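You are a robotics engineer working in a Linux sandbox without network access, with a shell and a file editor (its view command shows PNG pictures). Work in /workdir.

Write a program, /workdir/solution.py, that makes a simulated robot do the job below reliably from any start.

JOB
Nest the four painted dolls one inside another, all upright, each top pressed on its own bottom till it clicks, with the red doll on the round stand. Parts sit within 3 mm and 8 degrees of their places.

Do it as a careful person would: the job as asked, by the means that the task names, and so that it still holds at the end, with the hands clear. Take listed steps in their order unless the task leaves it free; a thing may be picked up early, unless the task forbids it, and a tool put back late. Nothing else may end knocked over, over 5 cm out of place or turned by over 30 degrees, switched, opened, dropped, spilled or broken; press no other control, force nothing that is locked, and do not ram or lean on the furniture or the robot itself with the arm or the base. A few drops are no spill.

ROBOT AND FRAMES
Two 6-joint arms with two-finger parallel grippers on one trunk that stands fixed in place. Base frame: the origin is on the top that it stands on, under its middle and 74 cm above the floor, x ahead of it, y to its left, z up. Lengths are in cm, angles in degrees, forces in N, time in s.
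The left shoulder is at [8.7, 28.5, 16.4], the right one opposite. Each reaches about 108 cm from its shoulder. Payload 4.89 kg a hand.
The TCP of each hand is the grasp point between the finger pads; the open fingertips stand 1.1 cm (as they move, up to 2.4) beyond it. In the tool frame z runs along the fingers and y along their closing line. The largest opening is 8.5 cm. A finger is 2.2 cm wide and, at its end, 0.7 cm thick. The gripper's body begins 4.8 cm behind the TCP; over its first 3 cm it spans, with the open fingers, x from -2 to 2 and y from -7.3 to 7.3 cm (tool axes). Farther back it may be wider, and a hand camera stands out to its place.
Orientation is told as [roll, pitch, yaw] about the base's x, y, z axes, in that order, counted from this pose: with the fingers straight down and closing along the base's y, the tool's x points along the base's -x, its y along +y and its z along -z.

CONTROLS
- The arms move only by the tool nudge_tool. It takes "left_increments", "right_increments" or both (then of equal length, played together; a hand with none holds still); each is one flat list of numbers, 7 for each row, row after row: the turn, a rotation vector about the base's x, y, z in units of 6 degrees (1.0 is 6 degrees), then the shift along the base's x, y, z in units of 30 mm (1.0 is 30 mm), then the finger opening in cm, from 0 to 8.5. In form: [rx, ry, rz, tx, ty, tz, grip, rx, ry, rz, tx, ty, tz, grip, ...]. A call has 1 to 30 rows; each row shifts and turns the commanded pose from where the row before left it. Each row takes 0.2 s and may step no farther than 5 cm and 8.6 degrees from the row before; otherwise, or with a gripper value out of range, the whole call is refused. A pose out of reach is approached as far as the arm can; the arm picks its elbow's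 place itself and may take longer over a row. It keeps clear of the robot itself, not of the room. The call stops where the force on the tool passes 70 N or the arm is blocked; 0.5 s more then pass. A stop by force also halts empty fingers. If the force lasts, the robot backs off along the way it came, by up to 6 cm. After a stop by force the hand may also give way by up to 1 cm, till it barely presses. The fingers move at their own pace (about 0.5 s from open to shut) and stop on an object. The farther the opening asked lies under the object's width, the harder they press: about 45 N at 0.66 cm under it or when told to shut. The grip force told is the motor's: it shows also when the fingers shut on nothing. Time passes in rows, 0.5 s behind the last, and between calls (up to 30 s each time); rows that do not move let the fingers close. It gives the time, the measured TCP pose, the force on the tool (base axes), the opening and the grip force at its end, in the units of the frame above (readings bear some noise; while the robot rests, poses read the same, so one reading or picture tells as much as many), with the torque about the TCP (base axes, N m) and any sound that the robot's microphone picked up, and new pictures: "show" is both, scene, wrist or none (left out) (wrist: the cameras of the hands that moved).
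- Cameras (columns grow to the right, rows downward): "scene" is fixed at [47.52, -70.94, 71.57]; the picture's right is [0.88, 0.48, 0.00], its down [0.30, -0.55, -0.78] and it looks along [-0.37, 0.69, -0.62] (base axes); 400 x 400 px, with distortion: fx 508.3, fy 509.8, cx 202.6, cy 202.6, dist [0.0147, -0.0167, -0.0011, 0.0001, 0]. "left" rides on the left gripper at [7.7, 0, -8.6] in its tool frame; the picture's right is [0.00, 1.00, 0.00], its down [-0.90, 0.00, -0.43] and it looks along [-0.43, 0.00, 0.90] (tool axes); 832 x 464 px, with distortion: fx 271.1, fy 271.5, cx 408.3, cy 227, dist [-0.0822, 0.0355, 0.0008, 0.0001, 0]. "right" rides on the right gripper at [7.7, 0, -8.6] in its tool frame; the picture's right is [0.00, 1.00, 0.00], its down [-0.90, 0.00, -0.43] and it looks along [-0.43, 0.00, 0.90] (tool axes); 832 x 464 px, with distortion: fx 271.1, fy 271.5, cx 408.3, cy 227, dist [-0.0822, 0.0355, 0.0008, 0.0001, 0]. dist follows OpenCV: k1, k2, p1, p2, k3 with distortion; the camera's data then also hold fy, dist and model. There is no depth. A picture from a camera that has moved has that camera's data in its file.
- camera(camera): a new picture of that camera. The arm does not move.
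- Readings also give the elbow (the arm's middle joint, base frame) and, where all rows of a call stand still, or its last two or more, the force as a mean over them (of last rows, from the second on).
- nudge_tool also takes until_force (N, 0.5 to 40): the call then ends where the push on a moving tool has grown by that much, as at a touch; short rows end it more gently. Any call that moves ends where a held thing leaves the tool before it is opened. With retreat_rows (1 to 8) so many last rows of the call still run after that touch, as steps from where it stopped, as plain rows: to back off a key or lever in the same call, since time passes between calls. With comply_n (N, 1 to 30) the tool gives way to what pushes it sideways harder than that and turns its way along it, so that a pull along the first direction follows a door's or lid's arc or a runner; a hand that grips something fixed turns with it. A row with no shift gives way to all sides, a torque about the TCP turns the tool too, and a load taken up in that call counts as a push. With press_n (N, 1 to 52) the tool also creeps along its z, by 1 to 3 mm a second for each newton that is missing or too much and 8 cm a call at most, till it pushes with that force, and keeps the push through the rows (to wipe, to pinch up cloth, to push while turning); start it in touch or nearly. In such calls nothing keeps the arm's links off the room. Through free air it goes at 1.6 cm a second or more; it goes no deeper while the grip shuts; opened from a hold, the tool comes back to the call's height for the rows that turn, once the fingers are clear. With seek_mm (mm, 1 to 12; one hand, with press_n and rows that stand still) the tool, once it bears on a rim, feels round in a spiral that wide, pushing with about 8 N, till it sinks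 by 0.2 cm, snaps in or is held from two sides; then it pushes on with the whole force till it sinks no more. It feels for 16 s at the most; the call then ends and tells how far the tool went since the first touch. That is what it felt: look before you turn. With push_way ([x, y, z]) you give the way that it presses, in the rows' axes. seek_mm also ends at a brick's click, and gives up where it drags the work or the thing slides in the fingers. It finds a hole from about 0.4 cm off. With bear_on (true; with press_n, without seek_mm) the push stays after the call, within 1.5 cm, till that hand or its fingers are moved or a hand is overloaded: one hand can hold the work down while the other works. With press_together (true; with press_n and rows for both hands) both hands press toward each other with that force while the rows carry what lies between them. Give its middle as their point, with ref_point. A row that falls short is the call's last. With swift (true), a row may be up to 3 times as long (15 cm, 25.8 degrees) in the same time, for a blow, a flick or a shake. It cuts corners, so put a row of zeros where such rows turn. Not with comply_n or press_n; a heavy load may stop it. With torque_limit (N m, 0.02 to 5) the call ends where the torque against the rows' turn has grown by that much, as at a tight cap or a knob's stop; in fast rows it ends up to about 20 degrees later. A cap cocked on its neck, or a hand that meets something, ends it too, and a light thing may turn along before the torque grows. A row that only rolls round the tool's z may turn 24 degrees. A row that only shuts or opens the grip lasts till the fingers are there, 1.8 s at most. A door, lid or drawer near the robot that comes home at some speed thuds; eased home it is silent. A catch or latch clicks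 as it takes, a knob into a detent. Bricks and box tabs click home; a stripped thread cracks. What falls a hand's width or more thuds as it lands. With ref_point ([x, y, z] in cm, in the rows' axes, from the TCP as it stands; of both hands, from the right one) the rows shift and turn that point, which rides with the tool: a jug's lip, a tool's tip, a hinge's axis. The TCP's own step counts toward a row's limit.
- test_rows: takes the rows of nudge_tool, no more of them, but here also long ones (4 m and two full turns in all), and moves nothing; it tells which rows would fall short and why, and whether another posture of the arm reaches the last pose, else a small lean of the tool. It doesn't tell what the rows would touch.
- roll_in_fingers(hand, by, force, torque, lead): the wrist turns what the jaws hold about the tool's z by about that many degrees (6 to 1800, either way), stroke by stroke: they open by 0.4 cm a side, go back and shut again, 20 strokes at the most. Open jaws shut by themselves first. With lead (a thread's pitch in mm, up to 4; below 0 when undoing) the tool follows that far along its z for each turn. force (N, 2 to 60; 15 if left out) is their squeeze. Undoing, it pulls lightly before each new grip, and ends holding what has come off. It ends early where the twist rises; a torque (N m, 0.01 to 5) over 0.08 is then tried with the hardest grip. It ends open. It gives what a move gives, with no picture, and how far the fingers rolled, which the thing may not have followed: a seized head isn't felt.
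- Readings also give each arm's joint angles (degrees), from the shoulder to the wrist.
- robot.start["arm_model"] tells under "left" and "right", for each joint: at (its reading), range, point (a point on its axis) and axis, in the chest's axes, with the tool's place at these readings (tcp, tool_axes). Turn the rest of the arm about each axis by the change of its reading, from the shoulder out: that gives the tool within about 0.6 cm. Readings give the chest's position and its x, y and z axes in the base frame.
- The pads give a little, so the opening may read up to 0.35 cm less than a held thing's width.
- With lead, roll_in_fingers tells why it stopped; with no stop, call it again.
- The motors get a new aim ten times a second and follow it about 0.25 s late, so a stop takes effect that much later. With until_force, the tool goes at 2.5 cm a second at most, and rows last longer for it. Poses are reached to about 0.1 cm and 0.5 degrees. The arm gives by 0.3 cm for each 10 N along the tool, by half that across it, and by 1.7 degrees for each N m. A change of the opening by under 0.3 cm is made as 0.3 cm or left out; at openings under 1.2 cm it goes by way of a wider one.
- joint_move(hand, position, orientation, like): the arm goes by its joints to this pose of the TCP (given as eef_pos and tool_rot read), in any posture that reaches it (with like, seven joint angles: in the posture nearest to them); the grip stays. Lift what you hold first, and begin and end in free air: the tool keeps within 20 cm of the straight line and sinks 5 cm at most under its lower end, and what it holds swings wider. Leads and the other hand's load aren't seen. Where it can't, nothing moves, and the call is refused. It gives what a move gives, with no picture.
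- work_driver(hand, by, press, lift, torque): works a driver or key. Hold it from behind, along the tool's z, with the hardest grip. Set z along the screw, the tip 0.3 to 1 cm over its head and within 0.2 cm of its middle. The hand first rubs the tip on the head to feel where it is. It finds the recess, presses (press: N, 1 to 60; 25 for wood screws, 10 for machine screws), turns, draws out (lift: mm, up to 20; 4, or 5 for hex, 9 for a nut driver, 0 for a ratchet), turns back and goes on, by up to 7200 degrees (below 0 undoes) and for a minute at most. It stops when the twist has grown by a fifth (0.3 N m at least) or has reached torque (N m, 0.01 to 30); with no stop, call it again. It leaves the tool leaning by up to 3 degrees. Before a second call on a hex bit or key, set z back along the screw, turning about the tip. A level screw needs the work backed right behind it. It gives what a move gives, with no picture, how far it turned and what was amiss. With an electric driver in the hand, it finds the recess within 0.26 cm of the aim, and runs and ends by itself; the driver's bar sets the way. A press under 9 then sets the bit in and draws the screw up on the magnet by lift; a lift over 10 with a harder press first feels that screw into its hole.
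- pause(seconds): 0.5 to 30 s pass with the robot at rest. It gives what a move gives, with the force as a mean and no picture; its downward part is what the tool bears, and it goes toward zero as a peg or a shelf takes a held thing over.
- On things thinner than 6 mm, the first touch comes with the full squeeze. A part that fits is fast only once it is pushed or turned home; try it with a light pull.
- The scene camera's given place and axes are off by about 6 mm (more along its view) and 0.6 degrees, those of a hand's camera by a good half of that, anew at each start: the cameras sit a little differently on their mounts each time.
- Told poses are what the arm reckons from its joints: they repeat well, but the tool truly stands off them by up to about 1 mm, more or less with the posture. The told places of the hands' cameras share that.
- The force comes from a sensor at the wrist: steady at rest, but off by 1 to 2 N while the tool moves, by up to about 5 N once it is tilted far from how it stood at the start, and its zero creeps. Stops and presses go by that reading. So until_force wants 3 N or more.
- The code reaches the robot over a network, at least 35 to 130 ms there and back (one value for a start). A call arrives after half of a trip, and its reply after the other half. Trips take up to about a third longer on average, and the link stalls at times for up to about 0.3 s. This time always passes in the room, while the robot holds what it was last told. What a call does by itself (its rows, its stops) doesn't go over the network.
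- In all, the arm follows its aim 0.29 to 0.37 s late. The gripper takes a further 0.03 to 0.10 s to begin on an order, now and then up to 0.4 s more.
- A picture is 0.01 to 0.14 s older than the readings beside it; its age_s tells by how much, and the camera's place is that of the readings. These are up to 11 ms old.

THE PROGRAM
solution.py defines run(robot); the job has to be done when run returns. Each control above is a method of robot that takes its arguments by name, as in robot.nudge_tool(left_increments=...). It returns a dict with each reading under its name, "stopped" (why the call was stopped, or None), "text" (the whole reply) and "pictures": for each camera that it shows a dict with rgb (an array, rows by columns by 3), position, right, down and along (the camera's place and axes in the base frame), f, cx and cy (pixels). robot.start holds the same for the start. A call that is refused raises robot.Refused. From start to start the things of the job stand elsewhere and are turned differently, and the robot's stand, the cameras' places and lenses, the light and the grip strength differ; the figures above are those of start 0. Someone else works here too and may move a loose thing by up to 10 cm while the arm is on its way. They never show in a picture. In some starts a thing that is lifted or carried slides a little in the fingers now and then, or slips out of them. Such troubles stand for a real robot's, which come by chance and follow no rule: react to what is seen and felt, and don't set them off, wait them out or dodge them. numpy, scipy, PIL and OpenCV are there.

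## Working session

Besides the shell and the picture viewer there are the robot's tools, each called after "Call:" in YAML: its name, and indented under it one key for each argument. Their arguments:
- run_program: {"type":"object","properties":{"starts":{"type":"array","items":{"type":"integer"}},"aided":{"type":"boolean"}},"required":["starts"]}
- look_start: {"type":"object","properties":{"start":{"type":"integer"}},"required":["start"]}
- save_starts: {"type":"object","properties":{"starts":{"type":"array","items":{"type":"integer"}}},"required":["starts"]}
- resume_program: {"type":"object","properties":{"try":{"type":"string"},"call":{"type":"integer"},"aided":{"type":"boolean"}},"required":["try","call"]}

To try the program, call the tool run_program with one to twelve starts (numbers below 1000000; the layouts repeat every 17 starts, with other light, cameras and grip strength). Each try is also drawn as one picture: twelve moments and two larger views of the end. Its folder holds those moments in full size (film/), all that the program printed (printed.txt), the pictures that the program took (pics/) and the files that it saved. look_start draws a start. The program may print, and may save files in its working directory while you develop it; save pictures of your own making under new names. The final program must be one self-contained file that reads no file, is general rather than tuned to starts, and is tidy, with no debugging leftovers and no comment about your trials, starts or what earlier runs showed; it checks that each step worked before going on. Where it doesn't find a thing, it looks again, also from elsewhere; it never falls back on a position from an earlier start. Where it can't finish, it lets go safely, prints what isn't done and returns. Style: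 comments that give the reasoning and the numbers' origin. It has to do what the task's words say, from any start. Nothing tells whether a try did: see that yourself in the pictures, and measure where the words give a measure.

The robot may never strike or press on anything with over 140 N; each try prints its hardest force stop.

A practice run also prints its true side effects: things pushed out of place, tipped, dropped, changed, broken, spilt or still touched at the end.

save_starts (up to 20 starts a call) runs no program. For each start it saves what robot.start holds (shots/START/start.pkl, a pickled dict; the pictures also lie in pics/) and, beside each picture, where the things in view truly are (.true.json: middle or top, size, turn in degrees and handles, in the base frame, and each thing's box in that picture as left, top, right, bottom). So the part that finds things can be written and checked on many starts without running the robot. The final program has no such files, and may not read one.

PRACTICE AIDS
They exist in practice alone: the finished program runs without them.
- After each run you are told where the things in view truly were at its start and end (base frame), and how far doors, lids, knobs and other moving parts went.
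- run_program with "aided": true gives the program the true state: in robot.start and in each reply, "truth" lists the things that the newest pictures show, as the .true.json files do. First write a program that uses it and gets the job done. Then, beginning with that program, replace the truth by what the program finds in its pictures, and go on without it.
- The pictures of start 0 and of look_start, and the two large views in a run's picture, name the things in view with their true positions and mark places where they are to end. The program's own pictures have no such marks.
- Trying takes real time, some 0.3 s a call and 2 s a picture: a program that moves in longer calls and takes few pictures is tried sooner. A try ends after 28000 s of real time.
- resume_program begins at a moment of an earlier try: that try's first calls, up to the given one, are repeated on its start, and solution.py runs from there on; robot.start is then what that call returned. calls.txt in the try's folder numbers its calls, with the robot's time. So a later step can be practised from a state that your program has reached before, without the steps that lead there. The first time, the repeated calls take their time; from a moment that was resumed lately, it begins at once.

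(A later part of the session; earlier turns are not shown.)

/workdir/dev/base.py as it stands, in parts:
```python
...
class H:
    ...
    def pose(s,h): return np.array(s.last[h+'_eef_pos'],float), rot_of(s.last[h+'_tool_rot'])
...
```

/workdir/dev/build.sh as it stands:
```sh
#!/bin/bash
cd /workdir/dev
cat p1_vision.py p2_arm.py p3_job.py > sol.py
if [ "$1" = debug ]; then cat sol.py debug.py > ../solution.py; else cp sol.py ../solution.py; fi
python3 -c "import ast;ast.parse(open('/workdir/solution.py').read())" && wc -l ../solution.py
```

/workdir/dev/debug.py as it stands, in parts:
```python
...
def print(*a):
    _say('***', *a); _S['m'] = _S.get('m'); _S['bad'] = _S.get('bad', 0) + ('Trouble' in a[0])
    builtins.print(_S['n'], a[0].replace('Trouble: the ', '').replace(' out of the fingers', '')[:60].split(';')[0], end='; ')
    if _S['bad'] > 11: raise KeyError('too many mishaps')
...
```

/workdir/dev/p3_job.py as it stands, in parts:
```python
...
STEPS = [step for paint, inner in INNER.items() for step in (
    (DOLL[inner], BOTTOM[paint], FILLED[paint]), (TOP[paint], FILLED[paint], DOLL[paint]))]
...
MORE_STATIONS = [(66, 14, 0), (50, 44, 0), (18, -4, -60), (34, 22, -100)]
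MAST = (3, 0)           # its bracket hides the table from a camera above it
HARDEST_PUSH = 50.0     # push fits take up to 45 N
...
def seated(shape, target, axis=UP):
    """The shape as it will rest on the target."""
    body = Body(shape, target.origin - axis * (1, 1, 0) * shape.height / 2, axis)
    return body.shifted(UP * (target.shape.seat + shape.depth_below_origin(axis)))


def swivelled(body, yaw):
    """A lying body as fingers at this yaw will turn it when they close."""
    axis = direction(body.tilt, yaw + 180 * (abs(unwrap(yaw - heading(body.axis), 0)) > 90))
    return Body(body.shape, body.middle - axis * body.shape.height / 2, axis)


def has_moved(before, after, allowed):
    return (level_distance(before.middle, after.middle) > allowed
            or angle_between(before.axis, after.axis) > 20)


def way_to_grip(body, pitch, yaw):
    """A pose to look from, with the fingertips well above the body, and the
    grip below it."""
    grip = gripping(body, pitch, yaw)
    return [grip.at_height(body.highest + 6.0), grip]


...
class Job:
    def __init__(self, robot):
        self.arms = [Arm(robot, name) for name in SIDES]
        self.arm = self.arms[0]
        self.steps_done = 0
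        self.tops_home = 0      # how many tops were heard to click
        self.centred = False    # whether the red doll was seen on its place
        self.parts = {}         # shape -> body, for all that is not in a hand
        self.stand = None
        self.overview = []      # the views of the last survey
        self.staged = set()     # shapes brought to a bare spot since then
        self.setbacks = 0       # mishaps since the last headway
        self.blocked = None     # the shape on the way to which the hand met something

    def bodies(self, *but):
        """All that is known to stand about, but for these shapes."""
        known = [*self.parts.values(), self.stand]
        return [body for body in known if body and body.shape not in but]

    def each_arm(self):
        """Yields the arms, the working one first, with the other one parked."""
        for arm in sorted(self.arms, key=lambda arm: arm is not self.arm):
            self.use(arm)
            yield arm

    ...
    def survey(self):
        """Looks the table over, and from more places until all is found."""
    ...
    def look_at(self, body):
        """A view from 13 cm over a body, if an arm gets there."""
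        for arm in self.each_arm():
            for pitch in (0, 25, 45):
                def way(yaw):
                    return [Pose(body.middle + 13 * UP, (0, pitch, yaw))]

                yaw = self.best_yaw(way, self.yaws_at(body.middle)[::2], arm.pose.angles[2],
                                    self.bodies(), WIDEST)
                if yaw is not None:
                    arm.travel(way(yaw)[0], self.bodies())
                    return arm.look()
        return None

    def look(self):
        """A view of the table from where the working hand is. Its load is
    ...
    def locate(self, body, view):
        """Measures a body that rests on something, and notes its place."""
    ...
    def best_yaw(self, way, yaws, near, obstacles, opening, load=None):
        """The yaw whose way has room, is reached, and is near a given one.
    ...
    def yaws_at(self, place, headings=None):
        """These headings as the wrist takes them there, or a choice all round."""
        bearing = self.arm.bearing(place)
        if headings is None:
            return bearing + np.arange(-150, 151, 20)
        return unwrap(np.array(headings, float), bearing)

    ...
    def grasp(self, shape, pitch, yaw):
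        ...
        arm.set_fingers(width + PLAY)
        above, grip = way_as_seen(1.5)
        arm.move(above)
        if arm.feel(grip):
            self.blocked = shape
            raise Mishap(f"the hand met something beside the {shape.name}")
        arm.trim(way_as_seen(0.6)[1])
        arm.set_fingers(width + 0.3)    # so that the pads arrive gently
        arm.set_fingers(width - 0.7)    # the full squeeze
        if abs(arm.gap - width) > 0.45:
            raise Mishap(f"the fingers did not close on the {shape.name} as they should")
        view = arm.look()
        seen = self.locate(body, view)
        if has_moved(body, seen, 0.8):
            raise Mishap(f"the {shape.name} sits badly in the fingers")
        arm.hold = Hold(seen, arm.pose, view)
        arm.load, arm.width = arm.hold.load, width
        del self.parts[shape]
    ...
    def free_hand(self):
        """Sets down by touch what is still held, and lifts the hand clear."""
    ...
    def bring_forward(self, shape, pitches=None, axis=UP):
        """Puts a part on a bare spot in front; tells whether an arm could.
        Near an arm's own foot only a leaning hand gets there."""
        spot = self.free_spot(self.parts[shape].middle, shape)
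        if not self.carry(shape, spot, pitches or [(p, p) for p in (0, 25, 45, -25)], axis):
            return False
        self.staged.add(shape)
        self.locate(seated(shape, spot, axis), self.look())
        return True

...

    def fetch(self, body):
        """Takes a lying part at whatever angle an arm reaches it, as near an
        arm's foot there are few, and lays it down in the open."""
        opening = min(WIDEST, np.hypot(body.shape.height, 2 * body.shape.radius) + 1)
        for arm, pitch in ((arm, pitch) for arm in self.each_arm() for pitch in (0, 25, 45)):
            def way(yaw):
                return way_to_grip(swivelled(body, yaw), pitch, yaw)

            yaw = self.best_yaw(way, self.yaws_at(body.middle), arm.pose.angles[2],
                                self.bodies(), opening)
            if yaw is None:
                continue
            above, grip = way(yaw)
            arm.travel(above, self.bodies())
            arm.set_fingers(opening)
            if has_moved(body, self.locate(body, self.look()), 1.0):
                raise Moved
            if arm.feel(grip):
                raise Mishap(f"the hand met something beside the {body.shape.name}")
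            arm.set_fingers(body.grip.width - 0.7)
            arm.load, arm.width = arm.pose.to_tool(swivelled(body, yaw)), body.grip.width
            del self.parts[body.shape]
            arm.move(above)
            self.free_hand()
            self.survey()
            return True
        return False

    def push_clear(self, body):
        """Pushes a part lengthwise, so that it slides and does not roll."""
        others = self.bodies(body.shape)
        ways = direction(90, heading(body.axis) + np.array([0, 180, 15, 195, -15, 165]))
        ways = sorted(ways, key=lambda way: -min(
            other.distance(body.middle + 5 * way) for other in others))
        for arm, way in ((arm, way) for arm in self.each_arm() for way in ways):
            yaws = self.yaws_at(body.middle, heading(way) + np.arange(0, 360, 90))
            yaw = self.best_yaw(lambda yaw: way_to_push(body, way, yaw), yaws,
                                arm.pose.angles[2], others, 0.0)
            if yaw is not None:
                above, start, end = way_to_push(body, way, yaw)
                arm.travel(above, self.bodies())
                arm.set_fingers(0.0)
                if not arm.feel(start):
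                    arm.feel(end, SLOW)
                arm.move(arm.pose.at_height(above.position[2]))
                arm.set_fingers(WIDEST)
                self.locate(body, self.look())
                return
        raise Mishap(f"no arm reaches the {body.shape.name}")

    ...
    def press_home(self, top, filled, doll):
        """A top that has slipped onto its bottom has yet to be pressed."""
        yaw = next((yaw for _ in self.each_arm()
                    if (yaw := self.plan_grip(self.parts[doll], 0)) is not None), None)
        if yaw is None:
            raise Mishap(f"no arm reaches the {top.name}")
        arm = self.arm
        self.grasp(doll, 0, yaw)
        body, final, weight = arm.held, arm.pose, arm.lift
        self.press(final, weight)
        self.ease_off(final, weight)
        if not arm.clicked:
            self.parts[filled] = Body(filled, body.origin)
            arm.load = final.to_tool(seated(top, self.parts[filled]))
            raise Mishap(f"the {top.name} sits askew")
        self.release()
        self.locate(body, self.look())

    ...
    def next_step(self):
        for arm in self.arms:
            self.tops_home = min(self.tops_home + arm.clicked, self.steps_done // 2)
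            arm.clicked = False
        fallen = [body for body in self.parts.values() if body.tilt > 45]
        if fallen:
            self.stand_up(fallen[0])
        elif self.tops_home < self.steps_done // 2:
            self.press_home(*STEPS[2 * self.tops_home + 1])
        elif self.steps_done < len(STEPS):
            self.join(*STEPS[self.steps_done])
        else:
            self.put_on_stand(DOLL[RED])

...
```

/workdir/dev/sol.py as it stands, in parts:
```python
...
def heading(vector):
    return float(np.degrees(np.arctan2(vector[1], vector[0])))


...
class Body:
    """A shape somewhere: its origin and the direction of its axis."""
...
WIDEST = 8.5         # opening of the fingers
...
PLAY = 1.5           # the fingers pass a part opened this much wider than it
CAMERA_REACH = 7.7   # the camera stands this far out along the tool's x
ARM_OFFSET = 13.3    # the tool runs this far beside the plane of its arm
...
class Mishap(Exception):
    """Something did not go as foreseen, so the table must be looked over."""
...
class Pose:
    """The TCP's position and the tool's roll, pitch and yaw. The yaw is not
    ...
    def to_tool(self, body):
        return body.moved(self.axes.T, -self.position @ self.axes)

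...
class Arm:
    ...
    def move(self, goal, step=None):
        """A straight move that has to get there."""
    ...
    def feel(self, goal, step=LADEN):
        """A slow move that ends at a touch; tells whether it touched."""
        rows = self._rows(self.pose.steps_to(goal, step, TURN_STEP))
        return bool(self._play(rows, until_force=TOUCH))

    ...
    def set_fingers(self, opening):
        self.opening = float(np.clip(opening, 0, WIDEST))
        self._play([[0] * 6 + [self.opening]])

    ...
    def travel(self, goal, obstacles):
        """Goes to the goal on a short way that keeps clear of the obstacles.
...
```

Call:
run_program:
  starts: [136,153,170,138,139,140,141,142]
  aided: true

```text
start 136: the program ran to its end; ended at 789 s after 752 calls; force stops 0; side effects: none; picture: runs/026_start136/film.png
truly, at the start (base frame, cm): red doll bottom middle [34.9, 6.0, 2.7], turned -97.0 degrees; blue doll bottom middle [26.9, 2.2, 2.2], turned 79.0 degrees; green doll bottom middle [23.4, 28.6, 1.6], turned 115.0 degrees; little yellow doll middle [-7.2, 37.2, 2.0], turned 125.0 degrees; green doll top middle [28.0, -14.3, 1.9], turned 82.0 degrees; blue doll top middle [1.1, 17.8, 2.7], turned 45.0 degrees; red doll top middle [9.3, -5.3, 3.4], turned 163.0 degrees; paint brush middle [56.0, -26.0, 0.6], turned -15.0 degrees; painted wooden egg middle [55.0, 58.0, 3.5], turned -90.0 degrees; paint pot middle [55.0, -40.0, 2.6], turned -90.0 degrees
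truly, at the end (base frame, cm): red doll bottom middle [14.5, 10.0, 4.3], turned -83.0 degrees; red doll top middle [14.5, 10.0, 10.0], turned 179.0 degrees
143 Trouble: test; 676 red doll slipped; 752 The dolls are nested and on the stand.;

start 153: the program ran to its end; ended at 732 s after 731 calls; force stops 0; side effects: none; picture: runs/026_start153/film.png
truly, at the start (base frame, cm): red doll bottom middle [34.9, 6.0, 2.7], turned -97.0 degrees; blue doll bottom middle [26.9, 2.2, 2.2], turned 79.0 degrees; green doll bottom middle [23.4, 28.6, 1.6], turned 115.0 degrees; green doll top middle [28.0, -14.3, 1.9], turned 82.0 degrees; blue doll top middle [1.1, 17.8, 2.7], turned 45.0 degrees; red doll top middle [9.3, -5.3, 3.4], turned 163.0 degrees; painted wooden egg middle [55.0, 58.0, 3.5], turned -90.0 degrees; paint brush middle [56.0, -26.0, 0.6], turned -15.0 degrees; paint pot middle [55.0, -40.0, 2.6], turned -90.0 degrees
truly, at the end (base frame, cm): red doll bottom middle [14.5, 10.0, 4.3], turned -175.0 degrees; red doll top middle [14.5, 10.0, 10.0], turned 81.0 degrees
143 Trouble: test; 731 The dolls are nested and on the stand.;

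start 170: the program ran to its end; ended at 1000 s after 2035 calls; force stops 0; side effects: none; picture: runs/026_start170/film.png
truly, at the start (base frame, cm): red doll bottom middle [34.9, 6.0, 2.7], turned -97.0 degrees; blue doll bottom middle [26.9, 2.2, 2.2], turned 79.0 degrees; green doll bottom middle [23.4, 28.6, 1.6], turned 115.0 degrees; green doll top middle [28.0, -14.3, 1.9], turned 82.0 degrees; blue doll top middle [1.1, 17.8, 2.7], turned 45.0 degrees; red doll top middle [9.3, -5.3, 3.4], turned 163.0 degrees; paint brush middle [56.0, -26.0, 0.6], turned -15.0 degrees; painted wooden egg middle [55.0, 58.0, 3.5], turned -90.0 degrees; paint pot middle [55.0, -40.0, 2.6], turned -90.0 degrees
truly, at the end (base frame, cm): red doll bottom middle [34.9, 6.0, 2.7], turned -97.0 degrees; blue doll bottom middle [26.9, 2.2, 2.2], turned 79.0 degrees; green doll bottom middle [23.4, 28.6, 1.6], turned 115.0 degrees; little yellow doll middle [1.0, 34.6, 1.0], turned -74.0 degrees; green doll top middle [28.0, -14.3, 1.9], turned 82.0 degrees; blue doll top middle [1.1, 17.8, 2.7], turned 45.0 degrees; red doll top middle [9.3, -5.3, 3.4], turned 163.0 degrees
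142 Trouble: test; 229 A part has moved; 297 yellow doll slipped; 405 yellow doll slipped; 592 Trouble: no arm reaches the yellow doll; 771 Trouble: no arm reaches the yellow doll; 951 Trouble: no arm reaches the yellow doll; 1130 Trouble: no arm reaches the yellow doll; 1312 Trouble: no arm reaches the yellow doll; 1491 Trouble: no arm reaches the yellow doll; 1674 Trouble: no arm reaches the yellow doll; 1854 Trouble: no arm reaches the yellow doll; 2035 Trouble: no arm reaches the yellow doll; EXC KeyError('too many mishaps')

start 138: the program ran to its end; ended at 160 s after 148 calls; force stops 0; side effects: none; picture: runs/026_start138/film.png
truly, at the start (base frame, cm): red doll bottom middle [36.9, -18.3, 2.7], turned -26.0 degrees; blue doll bottom middle [34.9, 30.6, 2.2], turned 7.0 degrees; green doll bottom middle [9.2, 5.0, 1.6], turned 1.0 degrees; little yellow doll middle [18.3, 1.5, 2.0], turned -16.0 degrees; green doll top middle [33.8, 42.0, 1.9], turned -133.0 degrees; blue doll top middle [27.2, -6.9, 2.7], turned -94.0 degrees; red doll top middle [25.5, 41.1, 3.4], turned -7.0 degrees
truly, at the end (base frame, cm): red doll bottom middle [36.9, -18.3, 2.7], turned -26.0 degrees; blue doll bottom middle [34.9, 30.6, 2.2], turned 7.0 degrees; green doll bottom middle [9.2, 5.0, 1.6], turned 1.0 degrees; little yellow doll middle [9.3, 4.9, 2.4], turned -27.0 degrees; green doll top middle [33.8, 42.0, 1.9], turned -133.0 degrees; blue doll top middle [27.2, -6.9, 2.7], turned -94.0 degrees; red doll top middle [25.5, 41.1, 3.4], turned -7.0 degrees
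EXC KeyError(<<run_path>.Shape object at 0x7fde128a78c0>)

start 139: the program ran to its end; ended at 182 s after 180 calls; force stops 0; side effects: none; picture: runs/026_start139/film.png
truly, at the start (base frame, cm): red doll bottom middle [28.2, 25.4, 2.7], turned 23.0 degrees; blue doll bottom middle [22.2, -9.9, 2.2], turned 64.0 degrees; green doll bottom middle [22.1, -22.9, 1.6], turned 37.0 degrees; little yellow doll middle [22.5, 18.2, 2.0], turned -18.0 degrees; green doll top middle [31.9, 17.4, 1.9], turned 10.0 degrees; blue doll top middle [25.1, -1.7, 2.7], turned 36.0 degrees; red doll top middle [45.9, 16.3, 3.4], turned 41.0 degrees
truly, at the end (base frame, cm): red doll bottom middle [28.2, 25.4, 2.7], turned 23.0 degrees; blue doll bottom middle [22.2, -9.9, 2.2], turned 64.0 degrees; green doll bottom middle [22.1, -22.9, 1.6], turned 37.0 degrees; little yellow doll middle [22.1, -22.7, 2.4], turned -75.0 degrees; green doll top middle [31.9, 17.4, 1.9], turned 10.0 degrees; blue doll top middle [25.1, -1.7, 2.7], turned 36.0 degrees; red doll top middle [45.9, 16.3, 3.4], turned 41.0 degrees
EXC KeyError(<<run_path>.Shape object at 0x7fcd533438c0>)

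start 140: the program ran to its end; ended at 167 s after 149 calls; force stops 0; side effects: none; picture: runs/026_start140/film.png
truly, at the start (base frame, cm): red doll bottom middle [13.4, -15.7, 2.7], turned -62.0 degrees; blue doll bottom middle [32.8, 36.8, 2.2], turned -170.0 degrees; green doll bottom middle [23.6, 18.5, 1.6], turned 180.0 degrees; little yellow doll middle [16.7, 3.6, 2.0], turned 153.0 degrees; green doll top middle [43.0, 2.0, 1.9], turned -146.0 degrees; blue doll top middle [29.9, -1.4, 2.7], turned -113.0 degrees; red doll top middle [35.8, 26.5, 3.4], turned 171.0 degrees; paint brush middle [28.3, 65.1, 0.6], turned 120.0 degrees
truly, at the end (base frame, cm): red doll bottom middle [13.4, -15.7, 2.7], turned -62.0 degrees; blue doll bottom middle [32.8, 36.8, 2.2], turned -170.0 degrees; green doll bottom middle [23.6, 18.5, 1.6], turned 180.0 degrees; little yellow doll middle [23.7, 18.5, 2.4], turned 141.0 degrees; green doll top middle [43.0, 2.0, 1.9], turned -146.0 degrees; blue doll top middle [29.9, -1.4, 2.7], turned -113.0 degrees; red doll top middle [35.8, 26.5, 3.4], turned 171.0 degrees
EXC KeyError(<<run_path>.Shape object at 0x7fdc166ab8c0>)

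start 141: the program ran to its end; ended at 616 s after 643 calls; force stops 0; side effects: none; picture: runs/026_start141/film.png
truly, at the start (base frame, cm): red doll bottom middle [19.5, -11.6, 2.7], turned -12.0 degrees; blue doll bottom middle [32.6, -11.1, 2.2], turned -109.0 degrees; green doll bottom middle [46.1, -28.5, 1.6], turned -81.0 degrees; little yellow doll middle [16.9, -25.4, 2.0], turned -65.0 degrees; green doll top middle [42.4, 27.8, 1.9], turned 19.0 degrees; blue doll top middle [38.1, -18.8, 2.7], turned 70.0 degrees; red doll top middle [29.8, 19.6, 3.4], turned -13.0 degrees
truly, at the end (base frame, cm): red doll bottom middle [25.5, -0.1, 4.3], turned -20.0 degrees; red doll top middle [25.5, -0.1, 10.0], turned -24.0 degrees
195 A part has moved; 269 A part has moved; 643 The dolls are nested and on the stand.;

start 142: the program ran to its end; ended at 199 s after 193 calls; force stops 0; side effects: none; picture: runs/026_start142/film.png
truly, at the start (base frame, cm): red doll bottom middle [25.3, -12.4, 2.7], turned 63.0 degrees; blue doll bottom middle [40.2, 11.2, 2.2], turned -147.0 degrees; green doll bottom middle [10.9, 0.7, 1.6], turned -34.0 degrees; little yellow doll middle [5.1, 11.5, 2.0], turned 53.0 degrees; green doll top middle [33.0, -2.9, 1.9], turned -24.0 degrees; blue doll top middle [10.5, -23.7, 2.7], turned 179.0 degrees; red doll top middle [19.7, 36.7, 3.4], turned -1.0 degrees
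truly, at the end (base frame, cm): red doll bottom middle [25.3, -12.4, 2.7], turned 63.0 degrees; blue doll bottom middle [40.2, 11.2, 2.2], turned -147.0 degrees; green doll bottom middle [10.9, 0.7, 1.6], turned -34.0 degrees; little yellow doll middle [11.0, 0.6, 2.4], turned 58.0 degrees; green doll top middle [33.0, -2.9, 1.9], turned -24.0 degrees; red doll top middle [19.7, 36.7, 3.4], turned -1.0 degrees
EXC KeyError(<<run_path>.Shape object at 0x7f0b3e8a78c0>)
```

```bash
cd /workdir; for s in 136 153 170 138 139 140 141 142; do echo == $s; grep -E '\*\*\*|STEP|NOT|Error|lower False|line [0-9]+, in _next' runs/026_start$s/debug.txt | sed -E 's/ [0-9]+s\]/]/; s/; looking.*//; s/stopped None//; s/STEP //; s/\*\*\* (Trouble: )?//' | grep -v free_hand | cut -c1-80 | head -22 | tr '\n' '|' | tr -s ' '; echo; done; sed -n '/\[170 /,/\[440 /p' runs/026_start170/debug.txt | cut -c1-150 | grep -v stock | head -40
```

```text
== 136
[136] scenario topple left 45 -139.058726730296|[143] test|[171] stand_up [('yellow doll', [-4.2, 34.7, 1.0], 93, -39)]|[187] fetch [('yellow doll', [-4.2, 34.7, 1.0], 93, -39)]|[270] stand_up [('yellow doll', [26.0, 17.9, 1.0], 93, 11)]|[359] stage ['green bottom']|[676] the red doll slipped out of the fingers|[752] The dolls are nested and on the stand.|
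== 153
[136] scenario topple left 45 -139.82265591807567|[143] test|[171] stand_up [('yellow doll', [-4.1, 34.6, 1.0], 93, -45)]|[186] fetch [('yellow doll', [-4.1, 34.6, 1.0], 93, -45)]|[269] stand_up [('yellow doll', [26.5, 18.0, 1.0], 93, 16)]|[355] stage ['green bottom']|[731] The dolls are nested and on the stand.|
== 170
[135] scenario topple left 45 -139.12578262055234|[142] test|[170] stand_up [('yellow doll', [-4.6, 35.0, 1.0], 93, 139)]|[187] fetch [('yellow doll', [-4.6, 35.0, 1.0], 93, 139)]|[229] A part has moved; planning anew.|[229] stand_up [('yellow doll', [-4.3, 34.8, 1.0], 93, -40)]|[251] fetch [('yellow doll', [-4.3, 34.8, 1.0], 93, -40)]|[297] the yellow doll slipped out of the fingers|[329] stand_up [('yellow doll', [-3.1, 34.7, 1.0], 93, -44)]|[345] fetch [('yellow doll', [-3.1, 34.7, 1.0], 93, -44)]|[405] the yellow doll slipped out of the fingers|[434] stand_up [('yellow doll', [1.0, 34.6, 1.0], 93, 6)]|[452] fetch [('yellow doll', [1.0, 34.6, 1.0], 93, 6)]|[548] push_clear [('yellow doll', [1.0, 34.6, 1.0], 93, 6)]|[592] no arm reaches the yellow doll|[617] stand_up [('yellow doll', [1.5, 34.3, 1.0], 93, -33)]|[633] fetch [('yellow doll', [1.5, 34.3, 1.0], 93, -33)]|[729] push_clear [('yellow doll', [1.5, 34.3, 1.0], 93, -33)]|[771] no arm reaches the yellow doll|[796] stand_up [('yellow doll', [1.5, 34.3, 1.0], 93, -27)]|[813] fetch [('yellow doll', [1.5, 34.3, 1.0], 93, -27)]|[909] push_clear [('yellow doll', [1.5, 34.3, 1.0], 93, -27)]|
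== 138
[94] scenario yellow doll|[109] scenario laid False| File "solution.py", line 1811, in _next_c|KeyError: <<run_path>.Shape object at 0x7fde128a78c0>|
== 139
[94] scenario yellow doll|[140] scenario laid False| File "solution.py", line 1811, in _next_c|KeyError: <<run_path>.Shape object at 0x7fcd533438c0>|
== 140
[93] scenario yellow doll|[108] scenario laid False| File "solution.py", line 1811, in _next_c|KeyError: <<run_path>.Shape object at 0x7fdc166ab8c0>|
== 141
[94] scenario yellow doll|[182] scenario laid False|[195] A part has moved; planning anew.|[195] push_clear [('yellow doll', [28.1, -16.7, 1.0], 93, -121)]|[206] push_clear [('yellow doll', [29.3, -14.4, 1.0], 93, -180)]|[217] fetch [('yellow doll', [25.7, -13.3, 1.0], 93, 166)]|[262] scenario fetched True|[262] fetch [('yellow doll', [25.4, -19.3, 1.0], 93, 43)]|[269] A part has moved; planning anew.|[269] stand_up [('yellow doll', [25.3, -19.6, 1.0], 93, -138)]|[329] stand_up [('yellow doll', [25.9, -20.0, 1.0], 93, -45)]|[643] The dolls are nested and on the stand.|
== 142
[99] scenario yellow doll|[154] scenario laid False| File "solution.py", line 1811, in _next_c|KeyError: <<run_path>.Shape object at 0x7f0b3e8a78c0>|
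[170 168s] STEP stand_up [('yellow doll', [-4.6, 35.0, 1.0], 93, 139)]
[180 191s] PLAN yellow doll -> bare table [26. 18.  0.] left None tests 68
[187 191s] PLAN yellow doll -> bare table [26. 18.  0.] right None tests 75
[187 191s] STEP fetch [('yellow doll', [-4.6, 35.0, 1.0], 93, 139)]
[229 218s]   locate yellow doll [-5.79 36.09  1.11] tilt 93 s 0.78 q 0.94 err [0.04 0.01 0.  ] ttilt 93
[229 218s] *** A part has moved; planning anew.
[229 218s] STEP stand_up [('yellow doll', [-4.3, 34.8, 1.0], 93, -40)]
[245 240s] PLAN yellow doll -> bare table [26. 18.  0.] left None tests 115
[251 240s] PLAN yellow doll -> bare table [26. 18.  0.] right None tests 121
[251 240s] STEP fetch [('yellow doll', [-4.3, 34.8, 1.0], 93, -40)]
[294 266s]   locate yellow doll [-5.82 36.1   1.11] tilt 93 s 0.76 q 0.93 err [0.01 0.01 0.  ] ttilt 93
[297 271s]   heard None stopped stopped in row 3 (right hand): the held thing left the tool; the commanded pose is now the measured one [-4.52, 34.22,
[297 271s] *** Trouble: the yellow doll slipped out of the fingers; looking the table over.
[297 271s] STEP free_hand []
[329 313s] STEP stand_up [('yellow doll', [-3.1, 34.7, 1.0], 93, -44)]
[338 334s] PLAN yellow doll -> bare table [26. 18.  0.] right None tests 166
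[345 334s] PLAN yellow doll -> bare table [26. 18.  0.] left None tests 173
[345 334s] STEP fetch [('yellow doll', [-3.1, 34.7, 1.0], 93, -44)]
[402 364s]   locate yellow doll [-4.49 36.34  1.11] tilt 93 s 0.79 q 0.98 err [0.03 0.04 0.  ] ttilt 93
[405 369s] *** Trouble: the yellow doll slipped out of the fingers; looking the table over.
[405 369s] STEP free_hand []
[434 405s] STEP stand_up [('yellow doll', [1.0, 34.6, 1.0], 93, 6)]
[444 429s] PLAN yellow doll -> bare table [26. 18.  0.] left None tests 232
[452 429s] PLAN yellow doll -> bare table [26. 18.  0.] right None tests 240
[452 429s] STEP fetch [('yellow doll', [1.0, 34.6, 1.0], 93, 6)]
[548 429s] STEP push_clear [('yellow doll', [1.0, 34.6, 1.0], 93, 6)]
[592 429s] *** Trouble: no arm reaches the yellow doll; looking the table over.
[592 429s] STEP free_hand []
[617 476s] STEP stand_up [('yellow doll', [1.5, 34.3, 1.0], 93, -33)]
[627 498s] PLAN yellow doll -> bare table [26. 18.  0.] right None tests 392
[633 498s] PLAN yellow doll -> bare table [26. 18.  0.] left None tests 398
[633 498s] STEP fetch [('yellow doll', [1.5, 34.3, 1.0], 93, -33)]
[729 498s] STEP push_clear [('yellow doll', [1.5, 34.3, 1.0], 93, -33)]
[771 498s] *** Trouble: no arm reaches the yellow doll; looking the table over.
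[771 498s] STEP free_hand []
[796 543s] STEP stand_up [('yellow doll', [1.5, 34.3, 1.0], 93, -27)]
[806 565s] PLAN yellow doll -> bare table [26. 18.  0.] left None tests 548
[813 565s] PLAN yellow doll -> bare table [26. 18.  0.] right None tests 555
[813 565s] STEP fetch [('yellow doll', [1.5, 34.3, 1.0], 93, -27)]
[909 565s] STEP push_clear [('yellow doll', [1.5, 34.3, 1.0], 93, -27)]
```

```bash
cd /workdir/dev; python3 - <<'E'
p=open('p3_job.py').read()
def rep(a,b):
    global p
    assert p.count(a)==1,a
    p=p.replace(a,b)
rep('''MAST = (3, 0) ''','''LEANS = (0, 25, 45, -25, 60)    # pitches; only a leaning hand gets near its own foot
MAST = (3, 0) ''')
rep('''            for pitch in (0, 25, 45):
                def way(yaw):
                    return [Pose(body.middle + 13''','''            for pitch in LEANS[:3]:
                def way(yaw):
                    return [Pose(body.middle + 13''')
rep('''        """Puts a part on a bare spot in front; tells whether an arm could.
        Near an arm's own foot only a leaning hand gets there."""
''','''        """Puts a part on a bare spot in front; tells whether an arm could."""
''')
rep('''[(p, p) for p in (0, 25, 45, -25)]''','''[(p, p) for p in LEANS]''')
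a=p.index('    def fetch(self, body):'); b=p.index('    def push_clear(self, body):')
p=p[:a]+'''    def fetch(self, body):
        """Takes a lying part at whatever angle an arm reaches it, and lays it
        down in the open. End to end comes last, as a round head may slip."""
        opening = min(WIDEST, np.hypot(body.shape.height, 2 * body.shape.radius) + 1)
        for turns, arm, pitch in ((np.arange(first, last + 1, 15), arm, pitch)
                                  for first, last in ((-45, 45), (60, 120))
                                  for arm in self.each_arm() for pitch in LEANS):
            def way(yaw):
                return way_to_grip(swivelled(body, yaw), pitch, yaw)

            yaws = self.yaws_at(body.middle, heading(body.axis) + np.append(turns, turns + 180))
            yaw = self.best_yaw(way, yaws, arm.pose.angles[2], self.bodies(), opening)
            if yaw is None:
                continue
            above, grip = way(yaw)
            arm.travel(above, self.bodies())
            arm.set_fingers(opening)
            if has_moved(body, self.locate(body, self.look()), 1.0):
                raise Moved
            if arm.feel(grip):
                raise Mishap(f"the hand met something beside the {body.shape.name}")
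            arm.set_fingers(body.grip.width - SQUEEZE)
            arm.load, arm.width = arm.pose.to_tool(swivelled(body, yaw)), body.grip.width
            del self.parts[body.shape]
            arm.move(above)
            self.free_hand()
            self.survey()
            return True
        return False

'''+p[b:]
rep('''        arm.set_fingers(width - 0.7)    # the full squeeze
''','''        arm.set_fingers(width - SQUEEZE)
''')
rep('''        self.tops_home = 0      # how many tops were heard to click
''','''        self.tops_home = 0      # how many tops have been pressed home
''')
rep('''        """A top that has slipped onto its bottom has yet to be pressed."""
''','''        """A top that has slipped onto its bottom has yet to be pressed. If it
        stays silent it is either fast already or askew; setting it down
        elsewhere by its head shows which."""
''')
rep('''        if not arm.clicked:
            self.parts[filled] = Body(filled, body.origin)
            arm.load = final.to_tool(seated(top, self.parts[filled]))
            raise Mishap(f"the {top.name} sits askew")
''','''        self.tops_home = self.steps_done // 2
        if not arm.clicked:
            self.parts[filled] = Body(filled, body.origin)
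            raise Mishap(f"the {top.name} does not click")
''')
rep('''        for arm in self.arms:
            self.tops_home = min(self.tops_home + arm.clicked, self.steps_done // 2)
            arm.clicked = False
''','''        tops_on = self.steps_done // 2
        for arm in self.arms:
            self.tops_home = tops_on if arm.clicked else min(self.tops_home, tops_on)
            arm.clicked = False
''')
rep('''        elif self.tops_home < self.steps_done // 2:
            self.press_home(*STEPS[2 * self.tops_home + 1])
''','''        elif self.tops_home < tops_on and self.steps_done % 2 == 0:
            self.press_home(*STEPS[self.steps_done - 1])
''')
open('p3_job.py','w').write(p)
p=open('p2_arm.py').read()
rep('''CAMERA_REACH = 7.7 ''','''SQUEEZE = 0.7        # closing this much under a part's width gives the full 45 N
CAMERA_REACH = 7.7 ''')
open('p2_arm.py','w').write(p)
E
./build.sh debug; awk 'length>100{print FILENAME": "FNR}' p?_*.py; python3 - <<'E'
import ast,collections
src=open('/workdir/dev/sol.py').read(); t=ast.parse(src)
used=collections.Counter(n.id for n in ast.walk(t) if isinstance(n,ast.Name) and isinstance(n.ctx,ast.Load))
used.update(n.attr for n in ast.walk(t) if isinstance(n,ast.Attribute) and isinstance(n.ctx,ast.Load))
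defs={n.name for n in ast.walk(t) if isinstance(n,(ast.FunctionDef,ast.ClassDef))}|{n.id for n in ast.walk(t) if isinstance(n,ast.Name) and isinstance(n.ctx,ast.Store)}|{n.attr for n in ast.walk(t) if isinstance(n,ast.Attribute) and isinstance(n.ctx,ast.Store)}|{n.arg for n in ast.walk(t) if isinstance(n,ast.arg)}
print(sorted(d for d in defs if not used[d]))
for f in ast.walk(t):
    if isinstance(f,ast.FunctionDef):
        ld={n.id for n in ast.walk(f) if isinstance(n,ast.Name) and isinstance(n.ctx,ast.Load)}
        st={n.id for n in ast.walk(f) if isinstance(n,ast.Name) and isinstance(n.ctx,ast.Store)}|{a.arg for a in f.args.args}
        u=st-ld-{'_','self'}
        if u: print(f.name,u)
E
```

```text
1789 ../solution.py
['_', '__init__', 'run']
```

Call:
run_program:
  starts: [143,144,145,146,147,148,149,150,151,152,154,155]
  aided: true

```text
start 143: the program ran to its end; ended at 500 s after 530 calls; force stops 0; side effects: none; picture: runs/027_start143/film.png
truly, at the start (base frame, cm): red doll bottom middle [34.3, 26.1, 2.7], turned -29.0 degrees; blue doll bottom middle [19.2, 10.6, 2.2], turned 68.0 degrees; green doll bottom middle [15.7, -6.4, 1.6], turned -98.0 degrees; little yellow doll middle [31.7, 6.4, 2.0], turned 106.0 degrees; green doll top middle [8.3, -28.9, 1.9], turned -49.0 degrees; blue doll top middle [24.9, 22.6, 2.7], turned -151.0 degrees; red doll top middle [42.2, -23.2, 3.4], turned -12.0 degrees; paint pot middle [65.0, -50.0, 2.6], turned -90.0 degrees; paint brush middle [66.0, -36.0, 0.6], turned -15.0 degrees
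truly, at the end (base frame, cm): red doll bottom middle [24.5, 0.0, 4.3], turned -33.0 degrees; red doll top middle [24.5, 0.0, 10.0], turned -10.0 degrees
313 green doll slipped; 530 The dolls are nested and on the stand.;

start 144: the program ran to its end; ended at 402 s after 383 calls; force stops 0; side effects: none; picture: runs/027_start144/film.png
truly, at the start (base frame, cm): red doll bottom middle [38.1, 8.0, 2.7], turned -127.0 degrees; blue doll bottom middle [50.5, 5.2, 2.2], turned -75.0 degrees; green doll bottom middle [29.9, -20.2, 1.6], turned 16.0 degrees; little yellow doll middle [16.7, 0.7, 2.0], turned 16.0 degrees; green doll top middle [39.1, 24.8, 1.9], turned -27.0 degrees; blue doll top middle [11.5, -10.8, 2.7], turned 123.0 degrees; red doll top middle [28.3, 21.7, 3.4], turned 73.0 degrees
truly, at the end (base frame, cm): red doll bottom middle [25.0, 3.2, 4.3], turned -122.0 degrees; red doll top middle [25.0, 3.2, 10.0], turned 63.0 degrees
228 A part has moved; 383 The dolls are nested and on the stand.;

start 145: the program ran to its end; ended at 445 s after 474 calls; force stops 0; side effects: none; picture: runs/027_start145/film.png
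truly, at the start (base frame, cm): red doll bottom middle [39.7, -10.0, 2.7], turned 98.0 degrees; blue doll bottom middle [19.0, 5.3, 2.2], turned 11.0 degrees; green doll bottom middle [15.4, -24.6, 1.6], turned -170.0 degrees; little yellow doll middle [38.0, 7.2, 2.0], turned 142.0 degrees; green doll top middle [44.7, 8.5, 1.9], turned -75.0 degrees; blue doll top middle [21.7, -7.3, 2.7], turned -52.0 degrees; red doll top middle [19.2, 17.1, 3.4], turned -164.0 degrees
truly, at the end (base frame, cm): red doll bottom middle [30.5, 0.0, 4.3], turned 94.0 degrees; blue doll bottom middle [30.5, 0.0, 4.2], turned -4.0 degrees; green doll bottom middle [30.4, 0.1, 4.0], turned -147.0 degrees; little yellow doll middle [30.6, 0.2, 4.8], turned 173.0 degrees; green doll top middle [30.4, 0.1, 7.1], turned -52.0 degrees; blue doll top middle [30.5, 0.0, 8.5], turned -52.0 degrees; red doll top middle [30.5, 0.0, 10.0], turned -164.0 degrees
199 A part has moved; 474 The dolls are nested and on the stand.;

start 146: the program ran to its end; ended at 710 s after 650 calls; force stops 0; side effects: none; picture: runs/027_start146/film.png
truly, at the start (base frame, cm): red doll bottom middle [16.6, -2.0, 2.7], turned -7.0 degrees; blue doll bottom middle [40.4, 19.4, 2.2], turned 106.0 degrees; green doll bottom middle [41.8, 2.3, 1.6], turned -162.0 degrees; little yellow doll middle [26.6, -0.9, 2.0], turned 51.0 degrees; green doll top middle [30.4, 30.5, 1.9], turned 84.0 degrees; blue doll top middle [40.7, -22.8, 2.7], turned 13.0 degrees; red doll top middle [28.3, 21.4, 3.4], turned -54.0 degrees
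truly, at the end (base frame, cm): red doll bottom middle [30.6, 10.0, 4.3], turned -1.0 degrees; red doll top middle [30.6, 10.0, 10.0], turned -97.0 degrees
102 A part has moved; 163 green top slipped; 369 blue top slipped; 543 red top slipped; 650 The dolls are nested and on the stand.;

start 147: the program ran to its end; ended at 484 s after 438 calls; force stops 0; side effects: none; picture: runs/027_start147/film.png
truly, at the start (base frame, cm): red doll bottom middle [26.7, 28.7, 2.7], turned -139.0 degrees; blue doll bottom middle [31.0, 41.8, 2.2], turned -89.0 degrees; green doll bottom middle [29.7, -4.7, 1.6], turned 60.0 degrees; little yellow doll middle [25.3, 7.6, 2.0], turned 143.0 degrees; green doll top middle [31.8, 4.1, 1.9], turned 16.0 degrees; blue doll top middle [44.0, -3.0, 2.7], turned -171.0 degrees; red doll top middle [37.4, 24.0, 3.4], turned -123.0 degrees
truly, at the end (base frame, cm): red doll bottom middle [30.5, 15.0, 4.3], turned -144.0 degrees; red doll top middle [30.5, 15.0, 10.0], turned -127.0 degrees
300 red top has turned in the fingers; 438 The dolls are nested and on the stand.;

start 148: the program ran to its end; ended at 380 s after 377 calls; force stops 0; side effects: none; picture: runs/027_start148/film.png
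truly, at the start (base frame, cm): red doll bottom middle [22.8, 9.8, 2.7], turned -94.0 degrees; blue doll bottom middle [29.6, 21.7, 2.2], turned -98.0 degrees; green doll bottom middle [36.8, 14.6, 1.6], turned 37.0 degrees; little yellow doll middle [9.1, -6.0, 2.0], turned -52.0 degrees; green doll top middle [39.8, 21.2, 1.9], turned -72.0 degrees; blue doll top middle [34.4, -20.6, 2.7], turned 166.0 degrees; red doll top middle [44.9, -7.4, 3.4], turned -143.0 degrees
truly, at the end (base frame, cm): red doll bottom middle [30.4, 0.0, 4.3], turned -97.0 degrees; red doll top middle [30.4, 0.0, 10.0], turned -146.0 degrees
145 A part has moved; 377 The dolls are nested and on the stand.;

start 149: the program ran to its end; ended at 616 s after 550 calls; force stops 0; side effects: none; picture: runs/027_start149/film.png
truly, at the start (base frame, cm): red doll bottom middle [52.2, -23.5, 2.7], turned 154.0 degrees; blue doll bottom middle [35.0, -16.3, 2.2], turned 143.0 degrees; green doll bottom middle [24.6, 0.3, 1.6], turned -63.0 degrees; little yellow doll middle [24.9, -13.8, 2.0], turned -56.0 degrees; green doll top middle [18.1, 3.3, 1.9], turned 14.0 degrees; blue doll top middle [14.5, -22.0, 2.7], turned -80.0 degrees; red doll top middle [29.0, 21.9, 3.4], turned -63.0 degrees
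truly, at the end (base frame, cm): red doll bottom middle [30.4, -5.1, 4.3], turned 153.0 degrees; red doll top middle [30.4, -5.1, 10.0], turned -77.0 degrees
192 green doll slipped; 252 green doll slipped; 550 The dolls are nested and on the stand.;

start 150: the program ran to its end; ended at 465 s after 535 calls; force stops 0; side effects: none; picture: runs/027_start150/film.png
truly, at the start (base frame, cm): red doll bottom middle [12.4, -2.8, 2.7], turned 27.0 degrees; blue doll bottom middle [32.2, -12.7, 2.2], turned 172.0 degrees; green doll bottom middle [5.3, -25.0, 1.6], turned 170.0 degrees; little yellow doll middle [36.9, -5.4, 2.0], turned -110.0 degrees; green doll top middle [30.2, 14.1, 1.9], turned 156.0 degrees; blue doll top middle [22.6, -9.9, 2.7], turned 4.0 degrees; red doll top middle [24.4, 35.7, 3.4], turned -139.0 degrees
truly, at the end (base frame, cm): red doll bottom middle [30.5, 0.0, 4.3], turned 28.0 degrees; red doll top middle [30.5, 0.0, 10.0], turned -148.0 degrees
535 The dolls are nested and on the stand.;

start 151: the program ran to its end; ended at 427 s after 527 calls; force stops 0; side effects: none; picture: runs/027_start151/film.png
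truly, at the start (base frame, cm): red doll bottom middle [38.4, -7.8, 2.7], turned 125.0 degrees; blue doll bottom middle [46.1, 18.2, 2.2], turned 163.0 degrees; green doll bottom middle [31.4, -17.2, 1.6], turned -117.0 degrees; little yellow doll middle [40.2, 20.2, 2.0], turned 135.0 degrees; green doll top middle [23.1, 36.1, 1.9], turned -152.0 degrees; blue doll top middle [13.8, -21.3, 2.7], turned 54.0 degrees; red doll top middle [13.1, 9.5, 3.4], turned -107.0 degrees
truly, at the end (base frame, cm): red doll bottom middle [30.4, 5.0, 4.3], turned 130.0 degrees; red doll top middle [30.4, 5.0, 10.0], turned -112.0 degrees
527 The dolls are nested and on the stand.;

start 152: the program ran to its end; ended at 717 s after 616 calls; force stops 0; side effects: none; picture: runs/027_start152/film.png
truly, at the start (base frame, cm): red doll bottom middle [36.6, -4.2, 2.7], turned -14.0 degrees; blue doll bottom middle [25.5, 14.0, 2.2], turned 27.0 degrees; green doll bottom middle [14.4, -2.9, 1.6], turned -146.0 degrees; little yellow doll middle [21.1, -6.3, 2.0], turned 141.0 degrees; green doll top middle [41.2, 4.6, 1.9], turned -129.0 degrees; blue doll top middle [27.1, -14.4, 2.7], turned 148.0 degrees; red doll top middle [15.0, 12.0, 3.4], turned 134.0 degrees
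truly, at the end (base frame, cm): red doll bottom middle [25.4, 0.0, 4.3], turned 1.0 degrees; red doll top middle [25.4, 0.0, 10.0], turned 154.0 degrees
118 yellow doll slipped; 168 yellow doll is not where it was; 229 yellow doll slipped; 314 A part has moved; 616 The dolls are nested and on the stand.;

start 154: the program ran to its end; ended at 371 s after 360 calls; force stops 0; side effects: none; picture: runs/027_start154/film.png
truly, at the start (base frame, cm): red doll bottom middle [40.8, 0.6, 2.7], turned 121.0 degrees; blue doll bottom middle [22.7, 13.3, 2.2], turned 142.0 degrees; green doll bottom middle [38.0, -26.5, 1.6], turned 85.0 degrees; little yellow doll middle [45.0, -11.6, 2.0], turned -88.0 degrees; green doll top middle [28.9, 28.5, 1.9], turned 100.0 degrees; blue doll top middle [24.1, -18.9, 2.7], turned 10.0 degrees; red doll top middle [34.2, 20.9, 3.4], turned -33.0 degrees
truly, at the end (base frame, cm): red doll bottom middle [30.4, 5.0, 4.3], turned 118.0 degrees; red doll top middle [30.4, 5.0, 10.0], turned -36.0 degrees
360 The dolls are nested and on the stand.;

start 155: the program ran to its end; ended at 753 s after 719 calls; force stops 0; side effects: none; picture: runs/027_start155/film.png
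truly, at the start (base frame, cm): red doll bottom middle [36.9, -18.3, 2.7], turned -26.0 degrees; blue doll bottom middle [34.9, 30.6, 2.2], turned 7.0 degrees; green doll bottom middle [9.2, 5.0, 1.6], turned 1.0 degrees; little yellow doll middle [18.3, 1.5, 2.0], turned -16.0 degrees; green doll top middle [33.8, 42.0, 1.9], turned -133.0 degrees; blue doll top middle [27.2, -6.9, 2.7], turned -94.0 degrees; red doll top middle [25.5, 41.1, 3.4], turned -7.0 degrees; paint pot middle [-10.0, 60.0, 2.6], turned 90.0 degrees
truly, at the end (base frame, cm): red doll bottom middle [30.5, 9.9, 4.3], turned -29.0 degrees; red doll top middle [30.5, 10.0, 10.0], turned -21.0 degrees
229 blue top slipped; 278 blue top slipped; 327 blue top slipped; 381 blue top slipped; 719 The dolls are nested and on the stand.;
```

```bash
cd /workdir; grep -B5 -A3 'turned in' runs/027_start147/debug.txt | cut -c1-150; echo; grep -B4 -A4 'not where' runs/027_start152/debug.txt | cut -c1-190; echo; grep -h -E 'lower False|NOT CONF|STEP (fetch|push|look_at)|Error' runs/027_*/debug.txt | cut -c1-110 | head; grep -h centred runs/027_*/debug.txt | cut -c1-130
```

```text
[277 315s]   locate red bottom with a doll in it [26.67 28.75  0.  ] tilt 0 s 0.51 q 0.92 err [-0.03  0.05  0.03] ttilt 0
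[279 315s] PLAN red top -> red bottom with a doll in it [26.67 28.75  0.  ] left [  0. -18.   0.] tests 52
[285 321s]   locate red top [37.41 24.04  0.  ] tilt 0 s 0.56 q 0.93 err [0.01 0.04 0.02] ttilt 0
[289 327s]   locate red top [37.4  24.04  0.  ] tilt 0 s 0.46 q 0.92 err [-0.    0.04  0.02] ttilt 0
[293 331s]   locate red top [37.39 24.01  0.  ] tilt 0 s 0.45 q 0.87 err [-0.01  0.01  0.02] ttilt 0
[300 337s] *** Trouble: the red top has turned in the fingers; looking the table over.
[300 337s] STEP free_hand []
[335 379s] stock 5 missing [] [('red bottom with a doll in it', [26.8, 28.6, 4.8], 0, 0.61), ('red top', [43.9, 19.8, 3.4], 0, 0.64)]
[358 395s] PLAN red top -> red bottom with a doll in it [26.79 28.58  0.  ] left [ 0. 77.  0.] tests 81

[146 158s] STEP stand_up [('yellow doll', [15.8, 7.3, 1.0], 93, 114)]
[150 173s] PLAN yellow doll -> bare table [36. 14.  0.] left None tests 36
[153 173s] PLAN yellow doll -> bare table [36. 14.  0.] left [  0. -66.   0.] tests 39
[164 191s]   locate yellow doll [16.78  5.44  1.11] tilt 93 s 0.58 q 0.93 err [ 0.1  -0.06  0.  ] ttilt 93
[168 196s] *** Trouble: the yellow doll is not where it was; looking the table over.
[168 196s] STEP free_hand []
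[196 229s] stock 0 missing [] [('red top', [15.0, 11.9, 3.4], 0, 0.71), ('yellow doll', [15.8, 7.2, 1.0], 93, 0.71), ('green top', [41.2, 4.6, 1.9], 0, 0.68), ('blue top', [27.1, -14.5, 2.7]
[196 229s] STEP stand_up [('yellow doll', [15.8, 7.2, 1.0], 93, 112)]
[200 245s] PLAN yellow doll -> bare table [36. 14.  0.] left None tests 47

[262 326s] STEP fetch [('yellow doll', [43.0, 8.1, 1.0], 93, -18)]
[526 492s]   centred True seen off [0.02 0.03 1.6 ] stand [24.49 -0.03  0.  ] [24.49 -0.01  0.  ] true [24.5, 0.0, 4.3]
[379 395s]   centred True seen off [-0.04 -0.02  1.6 ] stand [25.07  3.12  0.  ] [25.17  3.16  0.  ] true [25.0, 3.2, 4.3]
[470 436s]   centred True seen off [0.   0.04 1.6 ] stand [30.47 -0.01  0.  ] [30.52 -0.02  0.  ] true [30.5, 0.0, 4.3]
[646 703s]   centred True seen off [ 0.1  -0.04  1.6 ] stand [30.48  9.99  0.  ] [30.5 10.   0. ] true [30.6, 10.0, 4.3]
[434 478s]   centred True seen off [-0.01  0.06  1.6 ] stand [30.5 15.   0. ] [30.47 15.    0.  ] true [30.5, 15.0, 4.3]
[373 371s]   centred True seen off [-0.04 -0.05  1.6 ] stand [30.48  0.07  0.  ] [30.54  0.05  0.  ] true [30.4, 0.0, 4.3]
[546 608s]   centred True seen off [-0.02 -0.05  1.6 ] stand [30.47 -5.06  0.  ] [30.5 -5.   0. ] true [30.4, -5.1, 4.3]
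[531 456s]   centred True seen off [-0.04 -0.04  1.6 ] stand [30.42  0.13  0.  ] [30.44  0.02  0.  ] true [30.5, 0.0, 4.3]
[523 420s]   centred True seen off [-0.04 -0.02  1.6 ] stand [30.58  4.96  0.  ] [30.51  4.95  0.  ] true [30.4, 5.0, 4.3]
[612 708s]   centred True seen off [-0.05 -0.08  1.6 ] stand [25.53 -0.07  0.  ] [25.54  0.05  0.  ] true [25.4, 0.0, 4.3]
[356 364s]   centred True seen off [-0.05 -0.    1.6 ] stand [30.37  4.98  0.  ] [30.39  5.    0.  ] true [30.4, 5.0, 4.3]
[715 746s]   centred True seen off [ 0.05 -0.02  1.6 ] stand [30.43  9.96  0.  ] [30.53  9.96  0.  ] true [30.5, 9.9, 4.3]
```

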